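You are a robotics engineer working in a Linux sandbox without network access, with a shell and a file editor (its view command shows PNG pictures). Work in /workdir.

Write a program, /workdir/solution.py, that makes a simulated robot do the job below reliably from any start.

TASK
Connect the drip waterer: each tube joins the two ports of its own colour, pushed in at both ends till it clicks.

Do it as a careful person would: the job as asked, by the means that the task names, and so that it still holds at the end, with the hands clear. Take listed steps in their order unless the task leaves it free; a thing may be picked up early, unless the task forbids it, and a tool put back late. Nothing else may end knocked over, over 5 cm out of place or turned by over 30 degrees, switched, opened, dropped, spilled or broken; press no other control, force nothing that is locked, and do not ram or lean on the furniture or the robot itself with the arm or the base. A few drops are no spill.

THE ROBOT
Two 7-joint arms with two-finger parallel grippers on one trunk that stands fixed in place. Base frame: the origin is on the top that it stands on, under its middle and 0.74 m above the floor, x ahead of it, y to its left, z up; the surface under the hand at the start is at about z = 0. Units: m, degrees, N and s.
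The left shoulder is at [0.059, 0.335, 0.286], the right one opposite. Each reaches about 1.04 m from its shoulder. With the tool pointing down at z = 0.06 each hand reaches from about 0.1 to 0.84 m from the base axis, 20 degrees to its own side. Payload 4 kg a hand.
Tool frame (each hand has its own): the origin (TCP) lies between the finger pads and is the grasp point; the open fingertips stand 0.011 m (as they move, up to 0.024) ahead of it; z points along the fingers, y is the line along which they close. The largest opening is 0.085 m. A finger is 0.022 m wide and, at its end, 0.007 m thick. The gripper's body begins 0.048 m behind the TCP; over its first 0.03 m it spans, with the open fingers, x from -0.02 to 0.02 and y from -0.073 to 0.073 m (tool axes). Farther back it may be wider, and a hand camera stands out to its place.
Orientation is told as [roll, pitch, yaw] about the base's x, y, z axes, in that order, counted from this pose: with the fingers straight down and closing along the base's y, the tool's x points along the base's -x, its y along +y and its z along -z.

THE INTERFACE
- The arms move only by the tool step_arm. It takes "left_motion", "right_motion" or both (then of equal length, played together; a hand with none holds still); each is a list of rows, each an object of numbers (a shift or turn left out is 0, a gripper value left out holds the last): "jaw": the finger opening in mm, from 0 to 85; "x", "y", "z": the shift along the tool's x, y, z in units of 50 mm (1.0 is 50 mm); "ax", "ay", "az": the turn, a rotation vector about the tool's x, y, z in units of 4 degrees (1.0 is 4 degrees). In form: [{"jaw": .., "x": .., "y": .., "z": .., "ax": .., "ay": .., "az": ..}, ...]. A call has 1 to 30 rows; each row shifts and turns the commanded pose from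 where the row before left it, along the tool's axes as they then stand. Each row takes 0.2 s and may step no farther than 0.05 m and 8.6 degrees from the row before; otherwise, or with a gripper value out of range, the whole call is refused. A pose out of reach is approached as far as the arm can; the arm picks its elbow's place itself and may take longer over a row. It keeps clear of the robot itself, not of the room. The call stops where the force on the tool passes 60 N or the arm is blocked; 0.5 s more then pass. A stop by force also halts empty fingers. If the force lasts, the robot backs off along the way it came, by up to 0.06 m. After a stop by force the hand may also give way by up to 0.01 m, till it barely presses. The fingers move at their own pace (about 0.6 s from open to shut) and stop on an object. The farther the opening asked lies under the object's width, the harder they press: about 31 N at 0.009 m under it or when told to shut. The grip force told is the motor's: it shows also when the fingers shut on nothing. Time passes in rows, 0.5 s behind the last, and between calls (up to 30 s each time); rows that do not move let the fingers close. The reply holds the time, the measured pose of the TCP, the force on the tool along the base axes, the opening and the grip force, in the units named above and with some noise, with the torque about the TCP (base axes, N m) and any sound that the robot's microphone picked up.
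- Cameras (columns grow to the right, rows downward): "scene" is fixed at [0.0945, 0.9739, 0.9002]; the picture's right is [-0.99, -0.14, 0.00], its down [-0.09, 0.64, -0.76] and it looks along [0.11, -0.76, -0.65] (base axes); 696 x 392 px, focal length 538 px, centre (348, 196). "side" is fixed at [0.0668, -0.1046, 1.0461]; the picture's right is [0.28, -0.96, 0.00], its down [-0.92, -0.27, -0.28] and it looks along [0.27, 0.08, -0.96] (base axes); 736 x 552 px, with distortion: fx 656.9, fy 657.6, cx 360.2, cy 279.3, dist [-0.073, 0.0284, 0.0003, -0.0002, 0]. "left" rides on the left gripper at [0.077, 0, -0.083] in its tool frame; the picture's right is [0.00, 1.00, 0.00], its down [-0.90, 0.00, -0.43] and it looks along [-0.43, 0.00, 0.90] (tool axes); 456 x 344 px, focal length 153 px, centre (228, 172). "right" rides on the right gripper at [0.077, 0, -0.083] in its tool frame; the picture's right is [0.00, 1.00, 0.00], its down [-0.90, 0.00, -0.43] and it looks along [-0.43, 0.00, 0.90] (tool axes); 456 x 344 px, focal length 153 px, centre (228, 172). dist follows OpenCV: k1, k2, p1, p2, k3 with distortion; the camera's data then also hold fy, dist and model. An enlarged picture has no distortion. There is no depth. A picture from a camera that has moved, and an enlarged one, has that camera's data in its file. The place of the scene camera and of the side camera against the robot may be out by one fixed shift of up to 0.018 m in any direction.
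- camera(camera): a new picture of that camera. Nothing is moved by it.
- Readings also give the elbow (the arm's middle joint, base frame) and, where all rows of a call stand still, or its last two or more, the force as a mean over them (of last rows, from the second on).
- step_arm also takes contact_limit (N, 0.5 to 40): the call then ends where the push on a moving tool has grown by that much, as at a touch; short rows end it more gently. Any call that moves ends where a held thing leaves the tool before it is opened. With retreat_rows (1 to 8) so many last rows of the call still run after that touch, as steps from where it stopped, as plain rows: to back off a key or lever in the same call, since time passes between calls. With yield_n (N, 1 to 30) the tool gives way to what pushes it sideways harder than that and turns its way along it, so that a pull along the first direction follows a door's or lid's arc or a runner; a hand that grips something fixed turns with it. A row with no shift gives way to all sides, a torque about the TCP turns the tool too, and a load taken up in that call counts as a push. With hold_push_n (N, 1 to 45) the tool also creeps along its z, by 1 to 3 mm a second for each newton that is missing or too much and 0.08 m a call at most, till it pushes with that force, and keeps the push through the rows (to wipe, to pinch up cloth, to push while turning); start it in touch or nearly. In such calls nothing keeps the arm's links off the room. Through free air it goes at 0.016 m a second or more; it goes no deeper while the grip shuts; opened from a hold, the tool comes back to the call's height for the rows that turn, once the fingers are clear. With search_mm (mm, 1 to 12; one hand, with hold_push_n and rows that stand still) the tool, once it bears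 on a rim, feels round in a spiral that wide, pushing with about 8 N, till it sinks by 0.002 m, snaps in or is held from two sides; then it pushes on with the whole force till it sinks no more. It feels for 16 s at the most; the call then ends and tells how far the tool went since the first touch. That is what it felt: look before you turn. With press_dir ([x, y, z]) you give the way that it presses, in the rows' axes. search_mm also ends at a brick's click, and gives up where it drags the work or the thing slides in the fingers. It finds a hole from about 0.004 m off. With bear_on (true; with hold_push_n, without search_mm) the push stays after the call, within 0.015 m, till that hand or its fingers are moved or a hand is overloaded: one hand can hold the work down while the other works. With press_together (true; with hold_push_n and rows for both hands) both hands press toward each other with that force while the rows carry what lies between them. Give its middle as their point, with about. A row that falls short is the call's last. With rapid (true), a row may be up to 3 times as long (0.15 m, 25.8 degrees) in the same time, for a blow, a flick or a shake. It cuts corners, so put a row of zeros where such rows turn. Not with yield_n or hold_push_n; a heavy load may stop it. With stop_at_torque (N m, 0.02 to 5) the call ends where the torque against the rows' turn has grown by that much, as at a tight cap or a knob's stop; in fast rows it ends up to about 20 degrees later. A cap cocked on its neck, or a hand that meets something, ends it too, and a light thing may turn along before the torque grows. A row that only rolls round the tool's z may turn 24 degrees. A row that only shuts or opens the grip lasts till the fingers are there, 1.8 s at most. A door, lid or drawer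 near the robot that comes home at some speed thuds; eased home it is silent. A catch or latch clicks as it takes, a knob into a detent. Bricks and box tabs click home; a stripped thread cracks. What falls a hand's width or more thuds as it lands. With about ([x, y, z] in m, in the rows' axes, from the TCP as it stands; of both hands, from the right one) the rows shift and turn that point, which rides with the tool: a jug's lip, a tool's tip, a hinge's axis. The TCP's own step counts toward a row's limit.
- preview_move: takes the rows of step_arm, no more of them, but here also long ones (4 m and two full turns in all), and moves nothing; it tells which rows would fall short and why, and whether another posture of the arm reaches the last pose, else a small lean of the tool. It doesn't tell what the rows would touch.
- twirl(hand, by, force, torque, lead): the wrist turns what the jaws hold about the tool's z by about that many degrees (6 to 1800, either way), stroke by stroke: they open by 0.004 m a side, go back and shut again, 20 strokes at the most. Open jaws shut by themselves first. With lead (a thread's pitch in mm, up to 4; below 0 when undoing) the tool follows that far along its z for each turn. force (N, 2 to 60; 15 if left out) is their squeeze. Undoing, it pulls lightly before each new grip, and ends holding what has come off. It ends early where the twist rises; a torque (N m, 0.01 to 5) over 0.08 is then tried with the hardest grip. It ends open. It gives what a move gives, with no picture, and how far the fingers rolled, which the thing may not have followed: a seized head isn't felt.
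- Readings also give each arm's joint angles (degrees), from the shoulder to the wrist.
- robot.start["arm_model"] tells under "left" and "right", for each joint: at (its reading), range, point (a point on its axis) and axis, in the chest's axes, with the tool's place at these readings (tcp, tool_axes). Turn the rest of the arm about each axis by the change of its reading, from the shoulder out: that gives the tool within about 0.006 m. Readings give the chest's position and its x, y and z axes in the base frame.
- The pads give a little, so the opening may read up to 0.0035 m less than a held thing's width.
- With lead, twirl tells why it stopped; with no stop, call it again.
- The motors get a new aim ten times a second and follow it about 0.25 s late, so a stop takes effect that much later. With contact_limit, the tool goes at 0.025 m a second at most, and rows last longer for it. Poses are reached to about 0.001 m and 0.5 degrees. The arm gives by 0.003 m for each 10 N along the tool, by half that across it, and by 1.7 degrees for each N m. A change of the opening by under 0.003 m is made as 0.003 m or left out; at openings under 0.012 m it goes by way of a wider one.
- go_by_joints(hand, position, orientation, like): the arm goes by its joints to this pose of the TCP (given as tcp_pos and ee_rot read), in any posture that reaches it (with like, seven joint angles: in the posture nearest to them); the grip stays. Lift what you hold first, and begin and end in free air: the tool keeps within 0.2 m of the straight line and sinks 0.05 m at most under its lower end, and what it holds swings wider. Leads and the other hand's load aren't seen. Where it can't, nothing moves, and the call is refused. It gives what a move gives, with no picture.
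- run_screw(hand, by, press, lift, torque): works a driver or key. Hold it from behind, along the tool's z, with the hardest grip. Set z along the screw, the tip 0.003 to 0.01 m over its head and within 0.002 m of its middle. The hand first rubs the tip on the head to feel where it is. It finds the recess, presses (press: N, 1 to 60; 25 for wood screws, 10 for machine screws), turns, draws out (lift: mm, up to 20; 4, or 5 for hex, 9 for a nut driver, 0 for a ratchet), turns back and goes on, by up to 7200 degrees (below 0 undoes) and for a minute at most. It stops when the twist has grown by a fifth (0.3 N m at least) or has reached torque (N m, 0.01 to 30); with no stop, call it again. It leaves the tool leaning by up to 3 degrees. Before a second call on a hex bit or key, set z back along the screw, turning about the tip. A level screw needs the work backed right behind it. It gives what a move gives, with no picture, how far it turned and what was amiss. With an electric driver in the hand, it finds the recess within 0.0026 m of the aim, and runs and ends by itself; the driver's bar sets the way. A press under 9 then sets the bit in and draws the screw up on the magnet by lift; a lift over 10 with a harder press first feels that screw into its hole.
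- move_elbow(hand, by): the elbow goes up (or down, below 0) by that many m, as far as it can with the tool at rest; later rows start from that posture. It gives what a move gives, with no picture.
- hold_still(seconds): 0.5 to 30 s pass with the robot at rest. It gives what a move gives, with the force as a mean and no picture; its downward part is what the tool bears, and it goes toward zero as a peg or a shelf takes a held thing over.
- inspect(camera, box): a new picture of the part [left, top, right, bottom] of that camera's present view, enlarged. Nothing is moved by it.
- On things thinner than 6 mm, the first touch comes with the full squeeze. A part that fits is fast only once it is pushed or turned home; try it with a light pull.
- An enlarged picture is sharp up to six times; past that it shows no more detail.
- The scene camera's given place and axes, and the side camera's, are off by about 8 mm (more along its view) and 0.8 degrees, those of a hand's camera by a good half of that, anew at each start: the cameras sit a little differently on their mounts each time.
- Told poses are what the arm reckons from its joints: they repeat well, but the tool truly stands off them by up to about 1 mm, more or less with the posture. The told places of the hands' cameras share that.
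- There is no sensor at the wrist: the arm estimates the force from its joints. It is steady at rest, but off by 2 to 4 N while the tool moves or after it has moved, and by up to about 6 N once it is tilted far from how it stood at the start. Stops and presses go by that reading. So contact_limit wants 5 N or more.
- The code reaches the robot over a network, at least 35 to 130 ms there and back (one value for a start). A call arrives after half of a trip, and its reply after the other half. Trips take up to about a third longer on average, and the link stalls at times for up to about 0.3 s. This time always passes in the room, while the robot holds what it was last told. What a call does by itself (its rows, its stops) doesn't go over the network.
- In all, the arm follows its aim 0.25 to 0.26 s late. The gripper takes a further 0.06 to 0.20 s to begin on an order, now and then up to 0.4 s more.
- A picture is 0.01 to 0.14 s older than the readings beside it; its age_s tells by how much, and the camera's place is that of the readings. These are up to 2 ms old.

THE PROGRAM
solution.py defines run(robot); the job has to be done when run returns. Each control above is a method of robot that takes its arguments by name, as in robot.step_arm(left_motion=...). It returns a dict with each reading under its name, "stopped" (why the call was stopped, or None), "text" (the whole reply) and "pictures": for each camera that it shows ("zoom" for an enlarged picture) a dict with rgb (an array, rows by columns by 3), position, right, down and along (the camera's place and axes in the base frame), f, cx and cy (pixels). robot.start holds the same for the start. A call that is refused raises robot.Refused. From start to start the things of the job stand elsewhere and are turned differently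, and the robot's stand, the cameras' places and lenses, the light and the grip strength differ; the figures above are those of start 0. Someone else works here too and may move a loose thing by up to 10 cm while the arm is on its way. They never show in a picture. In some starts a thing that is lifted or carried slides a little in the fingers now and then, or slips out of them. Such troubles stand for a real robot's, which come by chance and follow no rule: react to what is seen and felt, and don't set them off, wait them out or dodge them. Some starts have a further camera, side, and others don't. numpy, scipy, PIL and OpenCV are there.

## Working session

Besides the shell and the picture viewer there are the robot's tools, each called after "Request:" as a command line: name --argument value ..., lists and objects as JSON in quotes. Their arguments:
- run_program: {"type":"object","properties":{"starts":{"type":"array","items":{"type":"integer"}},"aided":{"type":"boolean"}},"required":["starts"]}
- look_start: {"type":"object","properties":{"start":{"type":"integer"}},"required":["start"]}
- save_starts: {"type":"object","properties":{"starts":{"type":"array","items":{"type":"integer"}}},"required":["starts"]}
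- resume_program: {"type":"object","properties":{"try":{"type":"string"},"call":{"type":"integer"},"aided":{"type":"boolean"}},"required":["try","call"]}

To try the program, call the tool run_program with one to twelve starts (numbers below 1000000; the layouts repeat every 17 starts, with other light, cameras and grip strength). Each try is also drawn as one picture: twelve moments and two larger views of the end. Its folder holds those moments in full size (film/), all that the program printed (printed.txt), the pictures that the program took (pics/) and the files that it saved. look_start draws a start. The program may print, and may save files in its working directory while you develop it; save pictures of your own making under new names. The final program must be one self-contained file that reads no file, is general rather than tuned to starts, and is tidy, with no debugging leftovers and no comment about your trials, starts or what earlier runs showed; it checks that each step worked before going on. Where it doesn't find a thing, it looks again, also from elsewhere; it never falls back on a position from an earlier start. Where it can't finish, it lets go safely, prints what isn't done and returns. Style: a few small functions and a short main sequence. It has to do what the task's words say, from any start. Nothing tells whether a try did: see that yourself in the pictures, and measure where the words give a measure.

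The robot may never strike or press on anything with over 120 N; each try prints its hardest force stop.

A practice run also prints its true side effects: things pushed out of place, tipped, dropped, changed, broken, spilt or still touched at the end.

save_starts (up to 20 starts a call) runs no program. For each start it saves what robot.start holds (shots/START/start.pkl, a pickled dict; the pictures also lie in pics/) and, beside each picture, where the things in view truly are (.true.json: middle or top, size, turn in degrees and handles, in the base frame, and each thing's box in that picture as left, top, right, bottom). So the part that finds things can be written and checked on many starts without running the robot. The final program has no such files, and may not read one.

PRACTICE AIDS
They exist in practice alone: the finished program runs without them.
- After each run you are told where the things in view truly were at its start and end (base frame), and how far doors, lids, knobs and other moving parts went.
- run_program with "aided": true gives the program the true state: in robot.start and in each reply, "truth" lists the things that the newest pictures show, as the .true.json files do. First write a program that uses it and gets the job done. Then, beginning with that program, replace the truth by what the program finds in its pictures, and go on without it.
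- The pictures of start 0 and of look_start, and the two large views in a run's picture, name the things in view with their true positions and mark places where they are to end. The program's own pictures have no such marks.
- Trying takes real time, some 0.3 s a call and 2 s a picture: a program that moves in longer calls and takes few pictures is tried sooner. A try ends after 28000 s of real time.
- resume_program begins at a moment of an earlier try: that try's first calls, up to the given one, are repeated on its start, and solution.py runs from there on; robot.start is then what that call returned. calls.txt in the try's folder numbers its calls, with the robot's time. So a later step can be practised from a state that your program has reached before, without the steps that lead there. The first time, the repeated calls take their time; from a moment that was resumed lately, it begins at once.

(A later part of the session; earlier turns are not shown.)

```bash
cd /workdir; sed -n 100,130p runs/063_start350/printed.txt | cut -c1-260; cat p2.py
```

```text
   close [-1.1941 -0.499 ] -0.0 0.97
   grip 0.0151 [ 0.5  0.4 -0.5] [ 0.6  0.  -0.8]
   unhook white [0.32   0.0727] -69
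connect white [0.38 0.08] to pump right [-69.  28.   0.] regrip
   caged 3.7 0.3 11 0.81
   grip 0.0156 [-0.3 -0.   0.3] [-0.1  1.8 -0.8]
   hold [ 1.8 -0.1 -0.2  6.5 -3.7] 0.54
   again 4.5 0.54 0 0.0
   grip 0.0127 [-0.1 -0.8  0.5] [-0.4  2.   5.6]
Setback: the fingers shut to 12.7 mm
   right planter at [ 0.5234 -0.2721  2.819 ] was [ 0.5222 -0.2705  1.2943] 
   order ['y', 'w', 'r'] {'wy': 1}
   no plan for yellow [ 0.408  -0.3856] -73 right planter right  [ 0.3831 -0.2376  0.003 ]
   no plan for yellow [ 0.408  -0.3856] -73 right planter left  [ 0.3831 -0.2376  0.003 ]
   no plan for white [0.3617 0.0267] -53 pump left crowded None
   no plan for white [0.3617 0.0267] -53 pump right crowded None
   rest at [0.38 0.16] -23
shift white [0.3617 0.0267] -53 left [0.3617 0.0267] [307.   0.   0.] 22 0.0051
   close [-0.7211  0.2518] -0.4 0.84
     > stopped in row 1 (left hand): the force on the tool passed its limit at 60 N (th None [0.3581 0.028  0.0295] [-1.3  1.7 -1.9] 683.3
Setback: the fingers met something as they shut
   order ['y', 'w', 'r'] {'wy': 1}
   no plan for yellow [ 0.4078 -0.3846] -74 right planter right  [ 0.3826 -0.2361  0.003 ]
   no plan for yellow [ 0.4078 -0.3846] -74 right planter left  [ 0.3826 -0.2361  0.003 ]
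   no plan for white [0.361  0.0262] -53 pump left crowded None
   no plan for white [0.361  0.0262] -53 pump right crowded None
   rest at [0.38 0.16] -23
shift white [0.361  0.0262] -53 left [0.361  0.0262] [307.   0.   0.] 22 0.0051
   close [ 0.0899 -0.3566] -0.1 0.84
   grip 0.0151 [-0.4  1.1  0.1] [0.  2.4 0.9]
   unhook white [0.361  0.0262] -53


# ---------------------------------------------------------------- moving

# How far out each elbow is at ease, and how far it may go: there is a wall on the right.
ELBOW_ROOM = {"left": (0.40, 0.62), "right": (0.355, 0.39)}


def hand_outline():
    """Points on the outside of a slightly open gripper and of its camera, in tool axes."""
    depth, half_x, half_y = np.array([(-0.2, 0.05, 0.05), (-0.10, 0.045, 0.05), (-0.078, 0.045, 0.067), (-0.075, 0.02, 0.067),
                                      (-0.067, 0.02, 0.067), (-0.027, 0.02, 0.042), (-0.013, 0.013, 0.028),
                                      (0.012, 0.011, 0.025), (0.024, 0.011, 0.018)]).T
    border = [p for p in lattice(np.linspace(-1, 1, 3), np.linspace(-1, 1, 9)) if np.abs(p).max() == 1]
    gripper = [(a * np.interp(z, depth, half_x), b * np.interp(z, depth, half_y), z)
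               for z in np.arange(0.024, -0.2, -0.008) for a, b in border]
    return np.vstack([gripper, lattice(np.linspace(0.05, 0.11, 5), np.linspace(-0.03, 0.03, 5), [-0.11, -0.065])])


HAND = hand_outline()


def grip_place(point, lean, jaw, floor=0.0):
    """Where the TCP goes for the fingertips to straddle a point and all but touch what lies under it."""
    axes = attitude(*lean)
    tips = lattice([-0.011, 0.011], np.array([-1, 1]) * (jaw / 2000 + 0.007), [0.024]) @ axes.T
    return point + axes[:, 2] * (floor + 0.001 - tips[:, 2].min() - point[2]) / axes[2, 2]


class Arm:
    """One arm with its hand and camera."""

    def __init__(self, robot, name):
        self.robot, self.name, self.side = robot, name, 1 if name == "left" else -1
        self.model = {key: np.array(value) for key, value in robot.start["arm_model"][name].items()}
        self.chest = np.array(robot.start["chest position"])
        self.shoulder = self.chest + self.model["point"][1]
        self.mount, self.calibrated, self.clicks, self.popped = np.zeros(6), False, 0, False
        self.gains = white_balance(robot.start["pictures"][name]["rgb"])
        self.read(robot.start)
        self.lean = np.array([robot.start[name + "_ee_rot"][2], 0.0, 0.0])

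    def read(self, reply):
        self.place = np.array(reply[self.name + "_tcp_pos"])
        self.axes = Rotation.from_euler("xyz", reply[self.name + "_ee_rot"], degrees=True).as_matrix() @ FINGERS_DOWN
        self.force = np.array(reply[self.name + "_force"])  #D
        self.opening = reply[self.name + "_opening"]
        self.clicks += "snap" in str(reply.get("heard"))
        self.popped |= "pop" in str(reply.get("heard"))
        if (reply.get("stopped") or reply.get("heard") not in (None, "snap")) and "sank and bears" not in str(reply.get("stopped")): log("     >", str(reply.get("stopped"))[:80], reply.get("heard"), self.place, self.force, reply["time"])  #D
        return reply

    def natural(self, yaw):
        """The same heading, counted the way round that this wrist can turn."""
        return self.side * ((self.side * yaw + 45) % 360 - 45)

    def forward(self, joints):
        """The tool's place and axes, and the elbow's place, at these joint angles."""
        model, turn, shift = self.model, np.eye(3), self.chest
        turns = Rotation.from_rotvec(model["axis"] * (joints - model["at"])[:, None], degrees=True).as_matrix()
        for k, (point, own) in enumerate(zip(model["point"], turns)):
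            if k == 3:
                elbow = turn @ point + shift
            shift, turn = shift + turn @ (point - own @ point), turn @ own
        return turn @ model["tcp"] + shift, turn @ model["tool_axes"].T, elbow

    def strain(self, q, elbow):
        """How near a posture comes to each of its bounds: 0 is at ease, 1 is as far as it should go."""
        ease, limit = ELBOW_ROOM[self.name]
        outward = (elbow[1] * self.side - ease) / (limit - ease)
        return np.maximum(0, [(45 - q[5]) / 22, (q[5] - 95) / 16, (abs(q[6]) - 135) / 25, (q[3] - 130) / 11, outward])

    def posture(self, place, lean):
        """Joint angles for a pose, with the elbow in and the wrist well bent, and their strain."""
        axes = attitude(*lean)

        def cost(q):
            p, a, elbow = self.forward(q)
            strain = self.strain(q, elbow)
            return np.r_[(p - place) * 1000, (a - axes).ravel() * 80, strain * 0.3, max(strain[-1] - 1, 0) * 100, (q[2] + 15) * 0.003]

        low, high = (self.model["range"] + [3, -3]).T
        low[2], high[2], low[5] = -70, 20, 15
        wrist = place - 0.31 * axes[:, 2] - self.shoulder
        bearing = np.degrees(np.arctan2(wrist[1], wrist[0]))
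        seed = np.clip([-self.side * bearing - 13, 30, -15, 100, 20, 60, 177 - self.side * (lean[0] - bearing)], low + 1, high - 1)
        fit = least_squares(cost, seed, bounds=(low, high), x_scale=10.0, xtol=1e-4, ftol=1e-4, max_nfev=80)
        return fit.x, np.abs(fit.fun[:12]).max() + self.strain(fit.x, self.forward(fit.x)[2]).max()

    def fly(self, place, lean, stride=0.13):
        """Go through free air along a straight line, in short hops between chosen postures."""
        start, goal = np.r_[self.place, self.lean], np.r_[place, lean]
        count = int(max(np.linalg.norm((goal - start)[:3]) / stride, np.abs(goal - start)[3:].max() / 50)) + 1
        for aim in np.linspace(start, goal, count + 1)[1:]:
            joints, _ = self.posture(aim[:3], aim[3:])
            reached, axes, _ = self.forward(joints)
            angles = Rotation.from_matrix(axes @ FINGERS_DOWN).as_euler("xyz", degrees=True)
            try:
                reply = self.robot.go_by_joints(hand=self.name, position=reached.tolist(),
                                                orientation=angles.tolist(), like=joints.tolist())
            except self.robot.Refused as refusal:
                raise Setback(f"the {self.name} arm found no way: {refusal}")
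            self.lean = aim[3:]
            if self.read(reply)["stopped"]:
                raise Setback(f"the {self.name} arm was stopped: {reply['stopped']}")

    def glide(self, place, lean=None, pace=0.02, **options):
        """Move the tool in a straight line, by at most pace a row, turning it to a lean if one is given."""
        turn = np.zeros(3)
        if lean is not None:
            self.lean, turn = np.array(lean, float), Rotation.from_matrix(self.axes.T @ attitude(*lean)).as_rotvec()
        shift, rows = place - self.place, []
        count = min(30, int(max(np.linalg.norm(shift) / pace, np.degrees(np.linalg.norm(turn)) / 6)) + 1)
        for k in range(count):
            axes = self.axes @ Rotation.from_rotvec(turn * k / count).as_matrix()
            row = np.r_[axes.T @ shift / 0.05, np.degrees(turn) / 4] / count
            rows.append(dict(zip(("x", "y", "z", "ax", "ay", "az"), row.tolist())))
        return self.step(rows, **options)

    def step(self, rows, **options):
        return self.read(self.robot.step_arm(**{self.name + "_motion": rows}, **options))

    def jaw(self, millimetres):
        return self.step([{"jaw": millimetres}, {}])

    def grip(self, place, lean, jaw, width, give=0.0035):
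        """Come down along the fingers to a place and shut them there on something of this width, which may give a little."""
        self.jaw(jaw)
        above = [place - 0.02 * attitude(*lean)[:, 2]] if self.place[2] > place[2] + 0.03 else []
        for aim in above + [place]:
            self.glide(aim, lean, pace=0.004, contact_limit=8)
            self.rest(0.5)
            miss = self.place - aim  #D
            if np.linalg.norm(self.place - aim) > 0.0035:
                log("   down", miss * 1000, self.force)  #D
                raise Setback("the fingers met something on their way down")
        if self.jaw(0)["stopped"]:
            raise Setback("the fingers met something as they shut")
        log("   grip", self.opening, np.round(miss * 1000, 1), self.force)  #D
        if not width - give < self.opening < width + 0.0022:
            raise Setback(f"the fingers shut to {self.opening * 1000:.1f} mm")

    def draw_out(self, place):
        """Draw a held coupler out of its port; the pop of its latch is then no cause for doubt."""
        popped, reply = self.popped, self.glide(place, pace=0.001, contact_limit=15)
        self.popped = popped
        return reply

    def park(self):
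        self.fly([0.52, 0.36 * self.side, 0.57], [35 * self.side, 25, 0], 0.2)

    def rest(self, seconds=0.6):
        self.read(self.robot.hold_still(seconds=seconds))

    def enlarge(self, box):
        picture = self.robot.inspect(camera=self.name, box=box)["pictures"]["zoom"]
        return {**picture, "rgb": picture["rgb"].astype(np.float32) * self.gains}

    def look(self, point, zoom):
        """An enlarged view about a point in the room."""
        local = self.axes.T @ (point - self.place) - [0.077, 0, -0.083]
        depth, half = max(local @ [-0.43, 0, 0.903], 0.01), np.array([228, 172]) / zoom
        middle = np.clip([228, 172] + 153 * np.array([local[1], local @ [-0.903, 0, -0.43]]) / depth, half, [456, 344] - half)
        return View(self.enlarge([int(round(v)) for v in (*(middle - half), *(middle + half))]), self.mount)

    def panorama(self):
        """One sharp view of all that lies in front of the fingers, pieced together from enlarged pictures."""
        whole, f, centre = np.zeros((688, 1368, 3), np.float32), 459.0, np.array([684.0, 516.0])
        for top, left in itertools.product((0, 114), (0, 152, 304)):
            tile = self.enlarge([left, top, left + 152, top + 115])
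            scale = f / tile["f"]
            shift = centre - 0.5 - scale * (np.array([tile["cx"], tile["cy"]]) - 0.5)
            cv2.warpAffine(tile["rgb"], np.c_[np.eye(2) * scale, shift], whole.shape[1::-1], whole, borderMode=cv2.BORDER_TRANSPARENT)
        return View({**tile, "rgb": whole, "f": f, "cx": centre[0], "cy": centre[1]}, self.mount)
```

```bash
cd /workdir; cat p1.py
```

```text
"""Connect the drip waterer: push both couplers of every tube into the two ports of its colour.

Lengths are in metres and angles in degrees. A lean is (yaw, tilt, roll) of a hand; a pose is (x, y, yaw).
"""
import copy
import itertools
from collections import Counter, namedtuple
from contextlib import contextmanager

import cv2
import numpy as np
from scipy import ndimage
from scipy.optimize import least_squares, minimize
from scipy.spatial.transform import Rotation

UP = np.array([0.0, 0.0, 1.0])
FINGERS_DOWN = np.diag([-1.0, 1.0, -1.0])
# Hue and its spread for each tube, shortest first, so that later tubes lie round the earlier ones.
HUES = {"white": None, "yellow": (52, 15), "green": (131, 25), "blue": (223, 16), "red": (0, 12)}
PORT_HEIGHT, RING_OUTER, RING_INNER = 0.036, 0.0147, 0.0059
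COUPLER_RADIUS, COUPLER_HALF, STEM_LENGTH, TUBE_RADIUS = 0.0075, 0.012, 0.011, 0.003
RIM_OFFSET, RIM_WIDTH, SOIL_HEIGHT = 0.076, 0.008, 0.0685

End = namedtuple("End", "colour centre yaw")
# How a coupler sits in the fingers: its middle in the tool's axes, and the tilt of the hand at which it is level.
Hold = namedtuple("Hold", "offset tilt")


class Setback(Exception):
    """A step did not work; the hand lets go and the job is looked over again."""


# ---------------------------------------------------------------- geometry

def heading(yaw):
    return np.array([np.cos(np.radians(yaw)), np.sin(np.radians(yaw)), 0.0])


def frame(yaw):
    """Rows: ahead, left and up for something that faces along yaw."""
    return np.array([heading(yaw), heading(yaw + 90), UP])


def attitude(yaw, tilt, roll):
    """Tool axes for a hand that faces along yaw, leans back by tilt and rolls about that heading."""
    return Rotation.from_euler("yxz", [-tilt, roll, yaw], degrees=True).as_matrix() @ FINGERS_DOWN


def ramp(x, zero, one):
    return np.clip((x - zero) / (one - zero), 0, 1)


def lattice(*axes):
    return np.stack(np.meshgrid(*axes, indexing="ij"), -1).reshape(-1, len(axes))


def circles(yaw, radii, angles):
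    """Points (angles by radii by 3) on upright circles that face along yaw; angle 0 is the top."""
    angles = np.radians(angles)[:, None]
    return (np.cos(angles) * UP - np.sin(angles) * heading(yaw + 90))[:, None] * np.asarray(radii)[:, None]


def barrel(*sections):
    """Corners of an eight-sided body along x, from its (x, half width) sections."""
    angles = np.radians(np.arange(22.5, 360, 45))
    return np.array([[x, r * 1.082 * np.cos(a), r * 1.082 * np.sin(a)] for x, r in sections for a in angles])


BODY = barrel((-0.012, 0.0065), (-0.011, 0.0075), (0.011, 0.0075), (0.012, 0.0065))
BOOT = barrel((-0.020, 0.0037), (-0.012, 0.0046))
STEM = barrel((0.012, 0.0028), (0.022, 0.0028), (0.023, 0.002))
TAIL = barrel((-0.040, 0.008), (-0.020, 0.0037))


def facet_edges():
    """The edges of a coupler that show from behind, and last three lines across its smooth top, as pairs of points."""
    def rim(x, radius, first=-67.5, last=67.5):
        angles = np.radians(np.arange(first, last + 1, 45))
        return np.c_[np.full(len(angles), x), radius * np.sin(angles), radius * np.cos(angles)]

    rear, front = rim(-0.011, 0.0081), rim(0.011, 0.0081)
    flanks = [rim(-0.011, 0.0081, 112.5, 157.5), rim(-0.011, 0.0081, -157.5, -112.5)]
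    boot = [rim(-0.02, 0.0039, -45, 45), rim(-0.02, 0.0039, 80, 125), rim(-0.02, 0.0039, -125, -80)]
    lines = [rear, front, (rear[1], front[1]), (rear[2], front[2]), *flanks, rim(-0.012, 0.007), *boot, rim(-0.008, 0.0081)]
    return np.array([pair for line in lines for pair in zip(line, line[1:])])


EDGES = facet_edges()


class Station:
    """A thing with ports. Its pose is that of the middle of the face that bears them, looking into it."""

    def __init__(self, name, ports, blocks, least_tilt=10, fixed=False):
        self.name, self.ports, self.least_tilt, self.fixed = name, ports, least_tilt, fixed
        self.blocks = [((near, -half, 0), (far, half, top)) for near, far, half, top in blocks]
        self.joined, self.failures = set(), Counter()
        self.pose = self.home = None
        self.handled = False

    def open_ports(self):
        return [colour for colour in self.ports if colour not in self.joined]

    def update(self, pose, colours):
        """Take over a newly seen pose if the station has moved; home is where it stood before the robot moved it."""
        moved = np.inf if self.pose is None else max(np.linalg.norm(self.port(c, pose) - self.port(c)) for c in colours)
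        if moved > 0.025 and not self.handled:
            self.home = pose
        if not self.fixed and (moved > 0.004 or abs(pose[2] - self.pose[2]) > 1.5):
            log("  ", self.name, "at", pose, "was", self.pose, "" if self.handled or moved < 0.015 or moved > 1 else "SOMEONE")  #D
            self.pose = pose
        self.handled = False

    def at(self, local, pose=None):
        """Points given in this station's own axes, as places in the room."""
        x, y, yaw = self.pose if pose is None else pose
        return np.asarray(local) @ frame(yaw) + [x, y, 0]

    def port(self, colour, pose=None):
        return self.at([0, self.ports[colour], PORT_HEIGHT], pose)

    def boxes(self):
        plugs = [((-0.032, self.ports[c] - COUPLER_RADIUS, PORT_HEIGHT - COUPLER_RADIUS),
                  (0, self.ports[c] + COUPLER_RADIUS, PORT_HEIGHT + COUPLER_RADIUS)) for c in self.joined]
        return np.array(self.blocks + plugs)

    def gap(self, points, pose=None):
        """The least distance from these points to the station; below zero where one is inside."""
        x, y, yaw = self.pose if pose is None else pose
        local = ((points - [x, y, 0]) @ frame(yaw).T)[:, None]
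        boxes = self.boxes()
        beyond = np.maximum(boxes[:, 0] - local, local - boxes[:, 1])
        return (np.linalg.norm(np.maximum(beyond, 0), axis=-1) + np.minimum(beyond.max(-1), 0)).min()


def make_stations():
    """The kit: where each port sits to the left of its face's middle, and blocks (near, far, half width, top)."""
    planter = [(0, 0.13, 0.08, 0.075), (0.03, 0.13, 0.08, 0.155)]
    return [Station("pump", {"white": 0.08, "blue": 0.04, "red": 0.0, "green": -0.04, "yellow": -0.08},
                    [(0, 0.075, 0.104, 0.072)], fixed=True),
            Station("canister", {"white": 0.0}, [(0, 0.23, 0.055, 0.128), (0.01, 0.21, 0.025, 0.166)], least_tilt=25),
            Station("left planter", {"red": 0.04, "blue": -0.04}, planter),
            Station("right planter", {"yellow": 0.04, "green": -0.04}, planter)]


# ---------------------------------------------------------------- seeing

def values_at(image, pixels):
    """An image's values between its pixels; zero outside it."""
    flat = np.resize((pixels - 0.5).astype(np.float32), (pixels.size // 2048 + 1, 1024, 2))
    values = cv2.remap(np.asarray(image, np.float32), flat, None, cv2.INTER_LINEAR)
    return values.reshape(-1, *image.shape[2:])[:pixels.size // 2].reshape(pixels.shape[:-1] + image.shape[2:])


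def white_balance(rgb):
    """The gains that undo a hand camera's dimness and colour cast, judged by the bluish black gripper in its picture."""
    pixels = rgb[len(rgb) * 3 // 4:].reshape(-1, 3).astype(np.float32)
    dark = pixels[np.argsort(pixels.sum(1))][len(pixels) // 7:len(pixels) * 3 // 7]
    gains = np.float32([1.015, 1.0, 1.1]) / (dark.mean(0) + 0.1)
    return gains / gains.min() * np.float32(np.clip(90 / (np.median(rgb[:len(rgb) // 2]) + 1), 1, 3))


class View:
    """A hand camera's picture, with its pose corrected for how the camera sits on its mount."""

    def __init__(self, picture, mount):
        self.picture, self.rgb, self.tints = picture, picture["rgb"], {}
        told = np.column_stack([picture["right"], picture["down"], picture["along"]])
        self.origin = picture["position"] + told @ mount[:3]
        self.axes = (Rotation.from_matrix(told) * Rotation.from_rotvec(mount[3:])).as_matrix()
        self.f, self.centre = picture["f"], np.array([picture["cx"], picture["cy"]])

    def project(self, points):
        local = (points - self.origin) @ self.axes
        return self.centre + self.f * local[..., :2] / np.maximum(local[..., 2:], 1e-3)

    def onto(self, pixels, point, normal):
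        """Where the rays through these pixels meet a plane."""
        flat = (pixels - self.centre) / self.f
        rays = np.concatenate([flat, np.ones_like(flat[..., :1])], -1) @ self.axes.T
        return self.origin + rays * ((point - self.origin) @ normal / (rays @ normal))[..., None]

    def sample(self, image, points):
        """Values of an image of this view at points in the room."""
        return values_at(image, self.project(points))

    def tint(self, colour):
        """How much each pixel looks like this colour, from 0 to 1."""
        if not self.tints:
            smooth = cv2.GaussianBlur(np.minimum(self.rgb / 255, 1), (0, 0), 0.7)
            hue, saturation, value = cv2.split(cv2.cvtColor(smooth, cv2.COLOR_RGB2HSV))
            for name, band in HUES.items():
                if band is None:
                    self.tints[name] = ramp(saturation, 0.28, 0.18) * ramp(value, 0.25, 0.40)
                else:
                    off = np.abs((hue - band[0] + 180) % 360 - 180)
                    self.tints[name] = ramp(off, band[1] + 3, band[1] - 3) * ramp(saturation, 0.25, 0.42) * ramp(value, 0.06, 0.12)
        return self.tints[colour]

    def blank(self, station):
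        """Take a station out of the tints, so that it is not mistaken for anything else."""
        for (low, high), colour in itertools.product(station.boxes(), HUES):
            corners = self.project(station.at(lattice(*zip(low - 0.002, high + 0.002))))
            cv2.fillConvexPoly(self.tint(colour), cv2.convexHull(corners.astype(np.int32)), 0)

    def mended(self):
        """A copy in which each tint is filled in where another tube lies across it."""
        view, disc = copy.copy(self), cv2.getStructuringElement(cv2.MORPH_ELLIPSE, (15, 15))
        coloured = cv2.dilate(tube_map(self, HUES), np.ones((3, 3)))
        view.tints = {c: np.minimum(cv2.morphologyEx(tube_map(self, [c]), cv2.MORPH_CLOSE, disc), coloured) for c in HUES}
        return view


def spot_rings(view, colour):
    """The centres of what may be open ports of this colour in a picture, the likeliest first."""
    tint = view.tint(colour)
    places = lattice(np.arange(0.3, 0.72, 0.002), np.arange(-0.48, 0.48, 0.002), [PORT_HEIGHT])
    places = places[(view.sample(tint, places[:, None] + [0.01 * UP, -0.01 * UP]) > 0.3).all(1)]
    places = places[view.sample(view.rgb, places).max(1) < 0.8 * view.sample(view.rgb, places + 0.01 * UP).max(1)]
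    if len(places) == 0:
        return []
    scores = np.zeros(len(places))
    for yaw in range(-30, 31, 10):
        points = places[:, None, None] + circles(yaw, [0.002, 0.0085, 0.012, 0.019], np.arange(0, 360, 30))
        rgb, coloured = view.sample(view.rgb, points), view.sample(tint, points)
        paint = np.median(rgb[:, :, 1:3], (1, 2), keepdims=True) + 1
        alike = (coloured * ramp(np.linalg.norm(rgb - paint, axis=-1) / np.linalg.norm(paint, axis=-1), 0.35, 0.15)).mean(1)
        scores = np.maximum(scores, coloured[..., 1:3].mean((1, 2)) * (1 - alike[:, 0]) * (1 - alike[:, 3]))
    found = []
    while scores.max() > 0.55 and len(found) < 4:
        found.append(places[scores.argmax()])
        scores[np.linalg.norm(places - found[-1], axis=1) < 0.02] = 0
    return found


def ring_edges(view, centre, yaw):
    """Pixels on the outer and inner rim of a port's ring, and the radius that each should have."""
    angles = np.arange(0, 360, 7.5)
    paint = np.median(view.sample(view.rgb, centre + circles(yaw, [0.009, 0.011], angles)), (0, 1))
    pixels, radii = [], []
    for radius, span in ((RING_OUTER, 0.0035), (RING_INNER, -0.002)):
        points = centre + circles(yaw, radius + np.linspace(-span, span, 41), angles)
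        change = np.linalg.norm(view.sample(view.rgb, points) - paint, axis=-1)
        slope = ndimage.gaussian_filter1d(change, 2.5, axis=1, order=1)
        k = slope.argmax(1)
        sound = (k > 2) & (k < 38) & (change[:, 0] < 0.3 * np.linalg.norm(paint)) & (slope.max(1) > 0.8)
        pixels.append(view.project(points[np.arange(len(k)), k])[sound])
        radii.append(np.full(sound.sum(), radius))
    return np.concatenate(pixels), np.concatenate(radii)


def ring_misfit(view, edges, centre, yaw):
    """How far, in millimetres, each of these edge pixels lies off its rim."""
    return (np.linalg.norm(view.onto(edges[0], centre, heading(yaw)) - centre, axis=1) - edges[1]) * 1000


def fit_rings(view, station, pose, centres):
    """A station's pose from the rims of its rings, given roughly as {colour: centre}, and the share of rim that fits.

    Blur makes a ring look narrower, so the radius of each rim is left a little free.
    """
    def misfit(x):
        rims = [ring_misfit(view, e, station.port(c, x[:3]), x[2]) - np.where(e[1] == RING_OUTER, x[3], x[4]) for c, e in edges.items()]
        return np.r_[np.concatenate(rims), x[3:] / 2]

    for _ in range(4):
        edges = {colour: ring_edges(view, centre, pose[2]) for colour, centre in centres.items()}
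        if sum(len(radii) for _, radii in edges.values()) < 20:
            return pose, 0.0
        fit = least_squares(misfit, np.r_[pose, 0, 0], loss="soft_l1", f_scale=0.3, x_scale=[0.001, 0.001, 1, 1, 1])
        pose, centres = fit.x[:3], {colour: station.port(colour, fit.x[:3]) for colour in centres}
    return pose, (np.abs(fit.fun[:-2]) < 1.0).sum() / (96 * len(centres))


def locate(view, station):
    """The pose of a station from its open ports in a picture, and the colours of the ports seen.

    A lone ring says little about the turn, so the turn last known is tried first and is favoured.
    """
    def fellows(pose):
        return {colour: centre for colour, centre in rings if np.linalg.norm(centre - station.port(colour, pose)) < 0.007}

    rings = [(colour, centre) for colour in station.open_ports() for centre in spot_rings(view, colour)
             if station.pose is None or np.linalg.norm(centre - station.port(colour)) < (0.005 if station.fixed else 0.15)]
    best, known = (0.0, None, {}), 0 if station.pose is None else station.pose[2]
    for guess, (colour, centre) in itertools.product((known, -25, 25), rings):
        yaws = sorted(range(-44, 45, 2), key=lambda yaw: abs(yaw - guess))
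        poses = [np.r_[(centre - station.ports[colour] * heading(yaw + 90))[:2], yaw] for yaw in yaws]
        pose = max(poses, key=lambda pose: len(fellows(pose)))
        centres = fellows(pose)
        if len(centres) >= len(best[2]) and (guess == known or len(centres) == 1):
            pose, share = fit_rings(view, station, pose, centres)
            merit = share * len(centres) + 0.15 * (guess == known)
            if share > 0.4 and abs(pose[2]) < 60 and merit > best[0]:
                best = (merit, pose, centres)
    return best[1], list(best[2])


def plug_cover(view, station, colour):
    """How much of the place just before a port shows its colour: near 1 with a coupler in it, near 0 without."""
    patch = lattice(-np.arange(0.012, 0.031, 0.002), np.arange(-0.006, 0.0061, 0.002), [0]) @ frame(station.pose[2])
    return view.sample(view.tint(colour), station.port(colour) + patch).mean()


def shows_open(view, station, colour):
    return (plug_cover(view, station, colour) < 0.35
            and any(np.linalg.norm(centre - station.port(colour)) < 0.025 for centre in spot_rings(view, colour)))


def sharp_rings(view, pump):
    """The rims of those open rings of the pump that show clearly in a view, as (colour, edges)."""
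    for colour in pump.open_ports():
        for centre in [c for c in spot_rings(view, colour) if np.linalg.norm(c - pump.port(colour)) < 0.03][:1]:
            for _ in range(3):
                edges = ring_edges(view, centre, pump.pose[2])
                centre = least_squares(lambda c: np.r_[ring_misfit(view, edges, c, pump.pose[2]), c - centre], centre,
                                       loss="soft_l1", f_scale=0.3, x_scale=0.001).x
            if len(edges[1]) > 50:
                yield colour, edges


def fit_mount(views, pump, fingers):
    """How a camera sits on its mount, and the pump's pose, from views of its open ports taken from several sides.

    fingers is a view of the hand's own fingers, with the point between their tips.
    """
    def misfit(x):
        mount, pose, slack = x[:6], x[6:9], x[9:].reshape(-1, 3)
        moved = [View(view.picture, mount) for view in views]
        rims = np.concatenate([ring_misfit(moved[k], edges, pump.port(c, pose) + slack[k], pose[2]) for k, c, edges in sightings])
        aside = View(fingers[0].picture, mount).project(fingers[1]) @ [1, -slant] - top
        return np.r_[rims / (1 + (rims / 0.6) ** 2) ** 0.25, aside * 3, mount[:3] * 200, mount[3:] * 100, slack.ravel() * 2000]

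    top, slant = mirror_line(*fingers)
    sightings = [(k, colour, edges) for k, view in enumerate(views) for colour, edges in sharp_rings(view, pump)]
    if len({k for k, _, _ in sightings}) < 4:
        raise Setback("the pump's rings were not seen from enough sides")
    scale = np.r_[[0.001] * 3, [0.005] * 3, 0.001, 0.001, 1, [0.001] * 3 * len(views)]
    x = least_squares(misfit, np.r_[np.zeros(6), pump.pose, np.zeros(3 * len(views))], x_scale=scale, xtol=1e-4, ftol=1e-4).x
    log("   mount", x[:9], len(sightings), np.abs(x[9:]).max())  #D
    return x[:6], x[6:9]


def mirror_line(view, middle):
    """The line of a picture in which the fingers, with this point between them, are mirror images: (column at the top, slant)."""
    column, row = np.round(view.project(middle)).astype(int)
    grey = cv2.GaussianBlur(view.rgb.mean(2), (0, 0), 1.2)
    slope, rows = np.clip(np.gradient(grey, axis=1), -4, 4), np.arange(row - 20, min(row + 120, len(grey)))[:, None]

    def likeness(line):
        middles = (line[0] + line[1] * rows).astype(int)
        left, right = (slope[rows, np.clip(middles + side * np.arange(45, 110), 0, slope.shape[1] - 1)] for side in (-1, 1))
        return -(left * right).sum()

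    lines = lattice(column + np.arange(-90, 91), np.arange(-0.2, 0.201, 0.02))
    return max(((through - slant * row, slant) for through, slant in lines), key=likeness)


def coupler_match(view, colour, centre, yaw):
    """How well a coupler at this place explains the picture: (outline, dark stem), each from 0 to 1."""
    shapes = [view.project(centre + part @ frame(yaw)) - 0.5 for part in (BODY, BOOT, STEM, TAIL)]
    halo = int(0.003 * view.f / max((centre - view.origin) @ view.axes[:, 2], 0.05)) + 1
    low = np.floor(np.vstack(shapes[:3]).min(0)).astype(int) - halo - 1
    high = np.ceil(np.vstack(shapes[:3]).max(0)).astype(int) + halo + 2
    if low.min() < 0 or high[0] > view.rgb.shape[1] or high[1] > view.rgb.shape[0]:
        return 0.0, 0.0
    window = np.s_[low[1]:high[1], low[0]:high[0]]
    tint, grey = view.tint(colour)[window], view.rgb[window].max(2)
    scale = max(1, 160 // max(tint.shape))
    masks = []
    for shape in shapes:
        mask = np.zeros((tint.shape[0] * scale, tint.shape[1] * scale), np.uint8)
        corners = np.round(((shape - low + 0.5) * scale - 0.5) * 16).astype(np.int32)
        cv2.fillConvexPoly(mask, cv2.convexHull(corners), 255, cv2.LINE_AA, 4)
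        masks.append(cv2.resize(mask, tint.shape[::-1], interpolation=cv2.INTER_AREA) / np.float32(255))
    solid = np.maximum(masks[0], masks[1])
    around = np.clip(cv2.dilate(solid, np.ones((2 * halo + 1,) * 2)) - np.maximum(solid, masks[3]), 0, 1)
    stem = np.clip(masks[2] - solid, 0, 1)
    dark = (1 - tint) * ramp(grey / ((grey * solid).sum() / solid.sum() + 1), 0.75, 0.45)
    return (tint * solid).sum() / (solid.sum() + (tint * around).sum()), (dark * stem).sum() / (stem.sum() + 1)


def fit_coupler(view, colour, near):
    """The coupler that lies on the table near a point, and how well it matches."""
    def match(x):
        centre = np.array([x[0], x[1], COUPLER_RADIUS])
        return np.dot(coupler_match(view, colour, centre, x[2]), [0.9, 0.1])

    def polish(yaw):
        start = np.array([near[0], near[1], yaw])
        options = {"initial_simplex": np.vstack([start, start + np.diag([0.002, 0.002, 8])]), "fatol": 2e-4, "xatol": 9}
        x = minimize(lambda x: -match(x), start, method="Nelder-Mead", options=options).x
        return End(colour, np.array([x[0], x[1], COUPLER_RADIUS]), (x[2] + 180) % 360 - 180), match(x)

    def tube_behind(end):
        tint, line = view.tint(colour), np.linspace(0.022, 0.036, 8)[:, None] * heading(end.yaw)
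        return (view.sample(tint, end.centre - 0.002 * UP - line) - view.sample(tint, end.centre + line)).mean()

    yaw = max(range(0, 360, 15), key=lambda yaw: match([near[0], near[1], yaw]))
    return max(polish(yaw), polish(yaw + 180), key=lambda fit: fit[1] + 0.2 * tube_behind(fit[0]))


def spot_couplers(view, colour):
    """What may be couplers of this colour on the table in a picture, as (end, match), the surest first."""
    xs, ys = np.arange(0.09, 0.62, 0.001), np.arange(-0.46, 0.46, 0.001)
    places = lattice(xs, ys, [COUPLER_RADIUS]).reshape(len(xs), len(ys), 3)
    depth = ndimage.distance_transform_edt(ndimage.binary_closing(view.sample(view.tint(colour), places) > 0.5))
    labels, _ = ndimage.label(depth > 5.5)
    found = []
    for k, box in enumerate(ndimage.find_objects(labels), 1):
        core = labels[box] == k
        if depth[box][core].max() < 17 and max(core.shape) < 90:
            found.append(fit_coupler(view, colour, np.average(places[box][core], 0, (depth[box][core] - 5.5) ** 3)))
    return sorted(found, key=lambda fit: -fit[1])


def trace(view, end, count=27):
    """Follow a tube back from its coupler, also under other tubes: yields (point, yaw toward the coupler) at every centimetre."""
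    tint, yaw = cv2.GaussianBlur(view.tint(end.colour), (0, 0), 1.5), end.yaw
    point = end.centre * [1, 1, 0] + TUBE_RADIUS * UP - 0.025 * heading(yaw)
    for _ in range(count):
        yield point, yaw
        for spread, reach in (45, np.arange(0.004, 0.025, 0.002)), (25, np.arange(0.025, 0.06, 0.002)):
            yaws = yaw + np.arange(-spread, spread + 1, 5)
            cover = view.sample(tint, point - np.array([heading(a) for a in yaws])[:, None] * reach[:, None]).mean(1)
            if cover.max() > 0.25:
                break
        else:
            return
        yaw = yaws[cover.argmax()]
        point = point - 0.01 * heading(yaw)


def far_end(view, end):
    """Roughly where the other end of a coupler's tube is, for when that is hidden; None if the tube can't be followed."""
    seen_at = view.onto(view.project(end.centre), COUPLER_RADIUS * UP, UP)
    way = list(trace(view, end._replace(centre=seen_at), 60))
    if len(way) < 12:
        return None
    point, yaw = way[-3]
    return End(end.colour, (point - 0.004 * heading(yaw)) * [1, 1, 0] + COUPLER_RADIUS * UP, yaw % 360 - 180)


def centre_on_tube(view, colour, point, yaw):
    """The point on the middle line of a tube that runs along yaw near this point."""
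    points = point + lattice([-0.004, 0, 0.004], np.arange(-0.012, 0.0121, 0.0005), [0]) @ frame(yaw)
    tint = view.sample(view.tint(colour), points) > 0.5
    if not 18 < tint.sum() < 60:
        raise Setback("the tube does not lie as it seemed to")
    return points[tint].mean(0)


def tube_map(view, colours):
    """Where tubes of these colours lie in a picture, without the fringes that blur makes."""
    tints = [view.tint(colour) for colour in colours] or [view.tint("white") * 0]
    return cv2.morphologyEx(np.max(tints, 0), cv2.MORPH_OPEN, np.ones((3, 3)))


def crosses(view, tubes, start, stop, height=2 * TUBE_RADIUS):
    """Whether a straight line at this height over the table meets one of these tubes."""
    points = np.linspace(start, stop, int(np.linalg.norm(stop - start) / 0.0015) + 2) * [1, 1, 0] + height * UP
    return (view.sample(tubes, points) > 0.5).sum() >= 2


def crowded(view, others, centre, yaw, radius, jaw):
    """Whether another tube lies where the fingers would come down beside this point."""
    reach = np.arange(radius + 0.002, jaw / 2000 + 0.0085, 0.001)
    prints = lattice(np.arange(-0.014, 0.0141, 0.001), np.r_[-reach, reach], [0]) @ frame(yaw)
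    return (view.sample(others, centre * [1, 1, 0] + 0.004 * UP + prints) > 0.5).sum() > 20


def edge_match(view, image, centres, axes, gap):
    """How well the edges of a coupler, at each of these places, lie on steps in an image."""
    corners = view.project(centres[:, None, None] + np.einsum("nij,ekj->neki", axes, EDGES))
    along = corners[:, :, 1:] - corners[:, :, :1]
    across = along[..., ::-1] * [gap, -gap] / np.linalg.norm(along, axis=-1, keepdims=True)
    pixels = corners[:, :, :1] + along * np.linspace(0.15, 0.85, 6)[:, None]
    steps = np.tanh(np.linalg.norm(values_at(image, pixels + across) - values_at(image, pixels - across), axis=-1) / 0.2).mean(2)
    return (steps[:, :-3].sum(1) - steps[:, -3:].sum(1)) / (len(EDGES) - 3)


def sight_hold(view, place, tool, hold):
    """How a coupler now sits in the fingers of a tool at this place, and how well that matches; hold is how it last sat."""
    centre, axes = place + tool @ hold.offset, tool @ attitude(0, hold.tilt, 0).T
    ray = (centre - view.origin) / np.linalg.norm(centre - view.origin)
    shifts = np.array([np.cross(ray, axes[:, 1]), ray, axes[:, 1]]) / 1000
    coarse, fine = (cv2.GaussianBlur(np.log(view.rgb + 20), (0, 0), blur) for blur in (1.5, 1.0))

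    def match(x, image, gap):
        turned = axes @ Rotation.from_euler("xy", x[:, 3:], degrees=True).as_matrix()
        return edge_match(view, image, centre + x[:, :3] @ shifts, turned, gap) - 0.002 * x[:, 1] ** 2

    def polish(x):
        options = {"initial_simplex": np.vstack([x, x + np.diag([0.3, 1.5, 0.3, 4, 2])]), "xatol": 0.1, "fatol": 1e-4}
        fit = minimize(lambda x: -match(x[None], fine, 1.5)[0], x, method="Nelder-Mead", options=options)
        return -fit.fun - 0.06 * (max(abs(fit.x[0]) / 2, abs(fit.x[4]) / 4) > 1), fit.x

    seeds = []
    for pitch in np.arange(-24, np.degrees(np.arccos(ray @ axes[:, 0])) - 12, 2):
        grid = lattice(np.arange(-9, 9.1, 0.4), [-3, 0, 3], [-0.8, 0, 0.8], np.arange(-20, 21, 8), [pitch])
        scores = match(grid, coarse, 2.5)
        seeds.append((scores.max() + (pitch == 0), grid[scores.argmax()]))
    score, x = max((polish(x) for _, x in sorted(seeds, key=lambda seed: -seed[0])[:6]), key=lambda fit: fit[0])
    log("   hold", np.round(x, 1), round(score, 2))  #D
    return Hold(hold.offset + tool.T @ (x[:3] @ shifts), hold.tilt + x[4]), score


def sight_socket(view, colour, port, yaw, roll):
    """Where a port's socket is, seen through the gap between the fingers; None if it is not near that place."""
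    shifts = lattice([0], np.arange(-0.009, 0.0091, 0.00025), np.arange(-0.006, 0.0061, 0.00025)) @ frame(yaw)
    around, top = np.arange(0, 360, 15), roll + np.arange(-24, 25, 6)
    pairs = np.vstack([circles(yaw, [RING_INNER - 0.0005, RING_INNER + 0.0005], around), circles(yaw, [0.0028, 0.0037], around),
                       circles(yaw, [RING_OUTER - 0.0005, RING_OUTER + 0.0005], top)])
    rgb = view.sample(view.rgb, port + shifts[:, None, None] + pairs)
    scores = np.tanh(np.linalg.norm(rgb[:, :, 0] - rgb[:, :, 1], axis=-1) / 40).mean(1)
    socket = port + shifts[scores.argmax()]
    painted = view.sample(view.tint(colour), socket + circles(yaw, [0.008, 0.010, 0.012], top)).mean()
    log("   socket", frame(yaw) @ (socket - port) * 1000, round(scores.max(), 2), round(painted, 2))  #D
    return view.onto(view.project(socket), port, UP) if scores.max() > 0.45 and painted > 0.3 else None
```

```bash
cd /workdir; diff p1.py tmp/keep062/p1.py; diff p2.py tmp/keep062/p2.py; diff p3.py tmp/keep062/p3.py; cat final.sh; sh final.sh; python t_lint.py; wc -l solution.py; grep -n "log(\|#D\|import random\|stress" solution.py; tail -5 solution.py
```

```text
cat p1.py p2.py p3.py | grep -v '#D$' > solution.py
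unused def run
unused globals []
write-only attrs []
imports []
156 functions
1428 solution.py
485:    coarse, fine = (cv2.GaussianBlur(np.log(view.rgb + 20), (0, 0), blur) for blur in (1.5, 1.0))
        job.let_go()
        job.arm.park()
    missing = [f"the {colour} tube is not plugged into the {station.name}" for station, colour in job.table.open_ports()]
    missing += [f"the {colour} tube may be loose in the {station.name}" for station, colour in job.table.doubtful]
    print(f"Not done: {'; '.join(missing)}." if missing else "Every tube has clicked home at both ends.")
```

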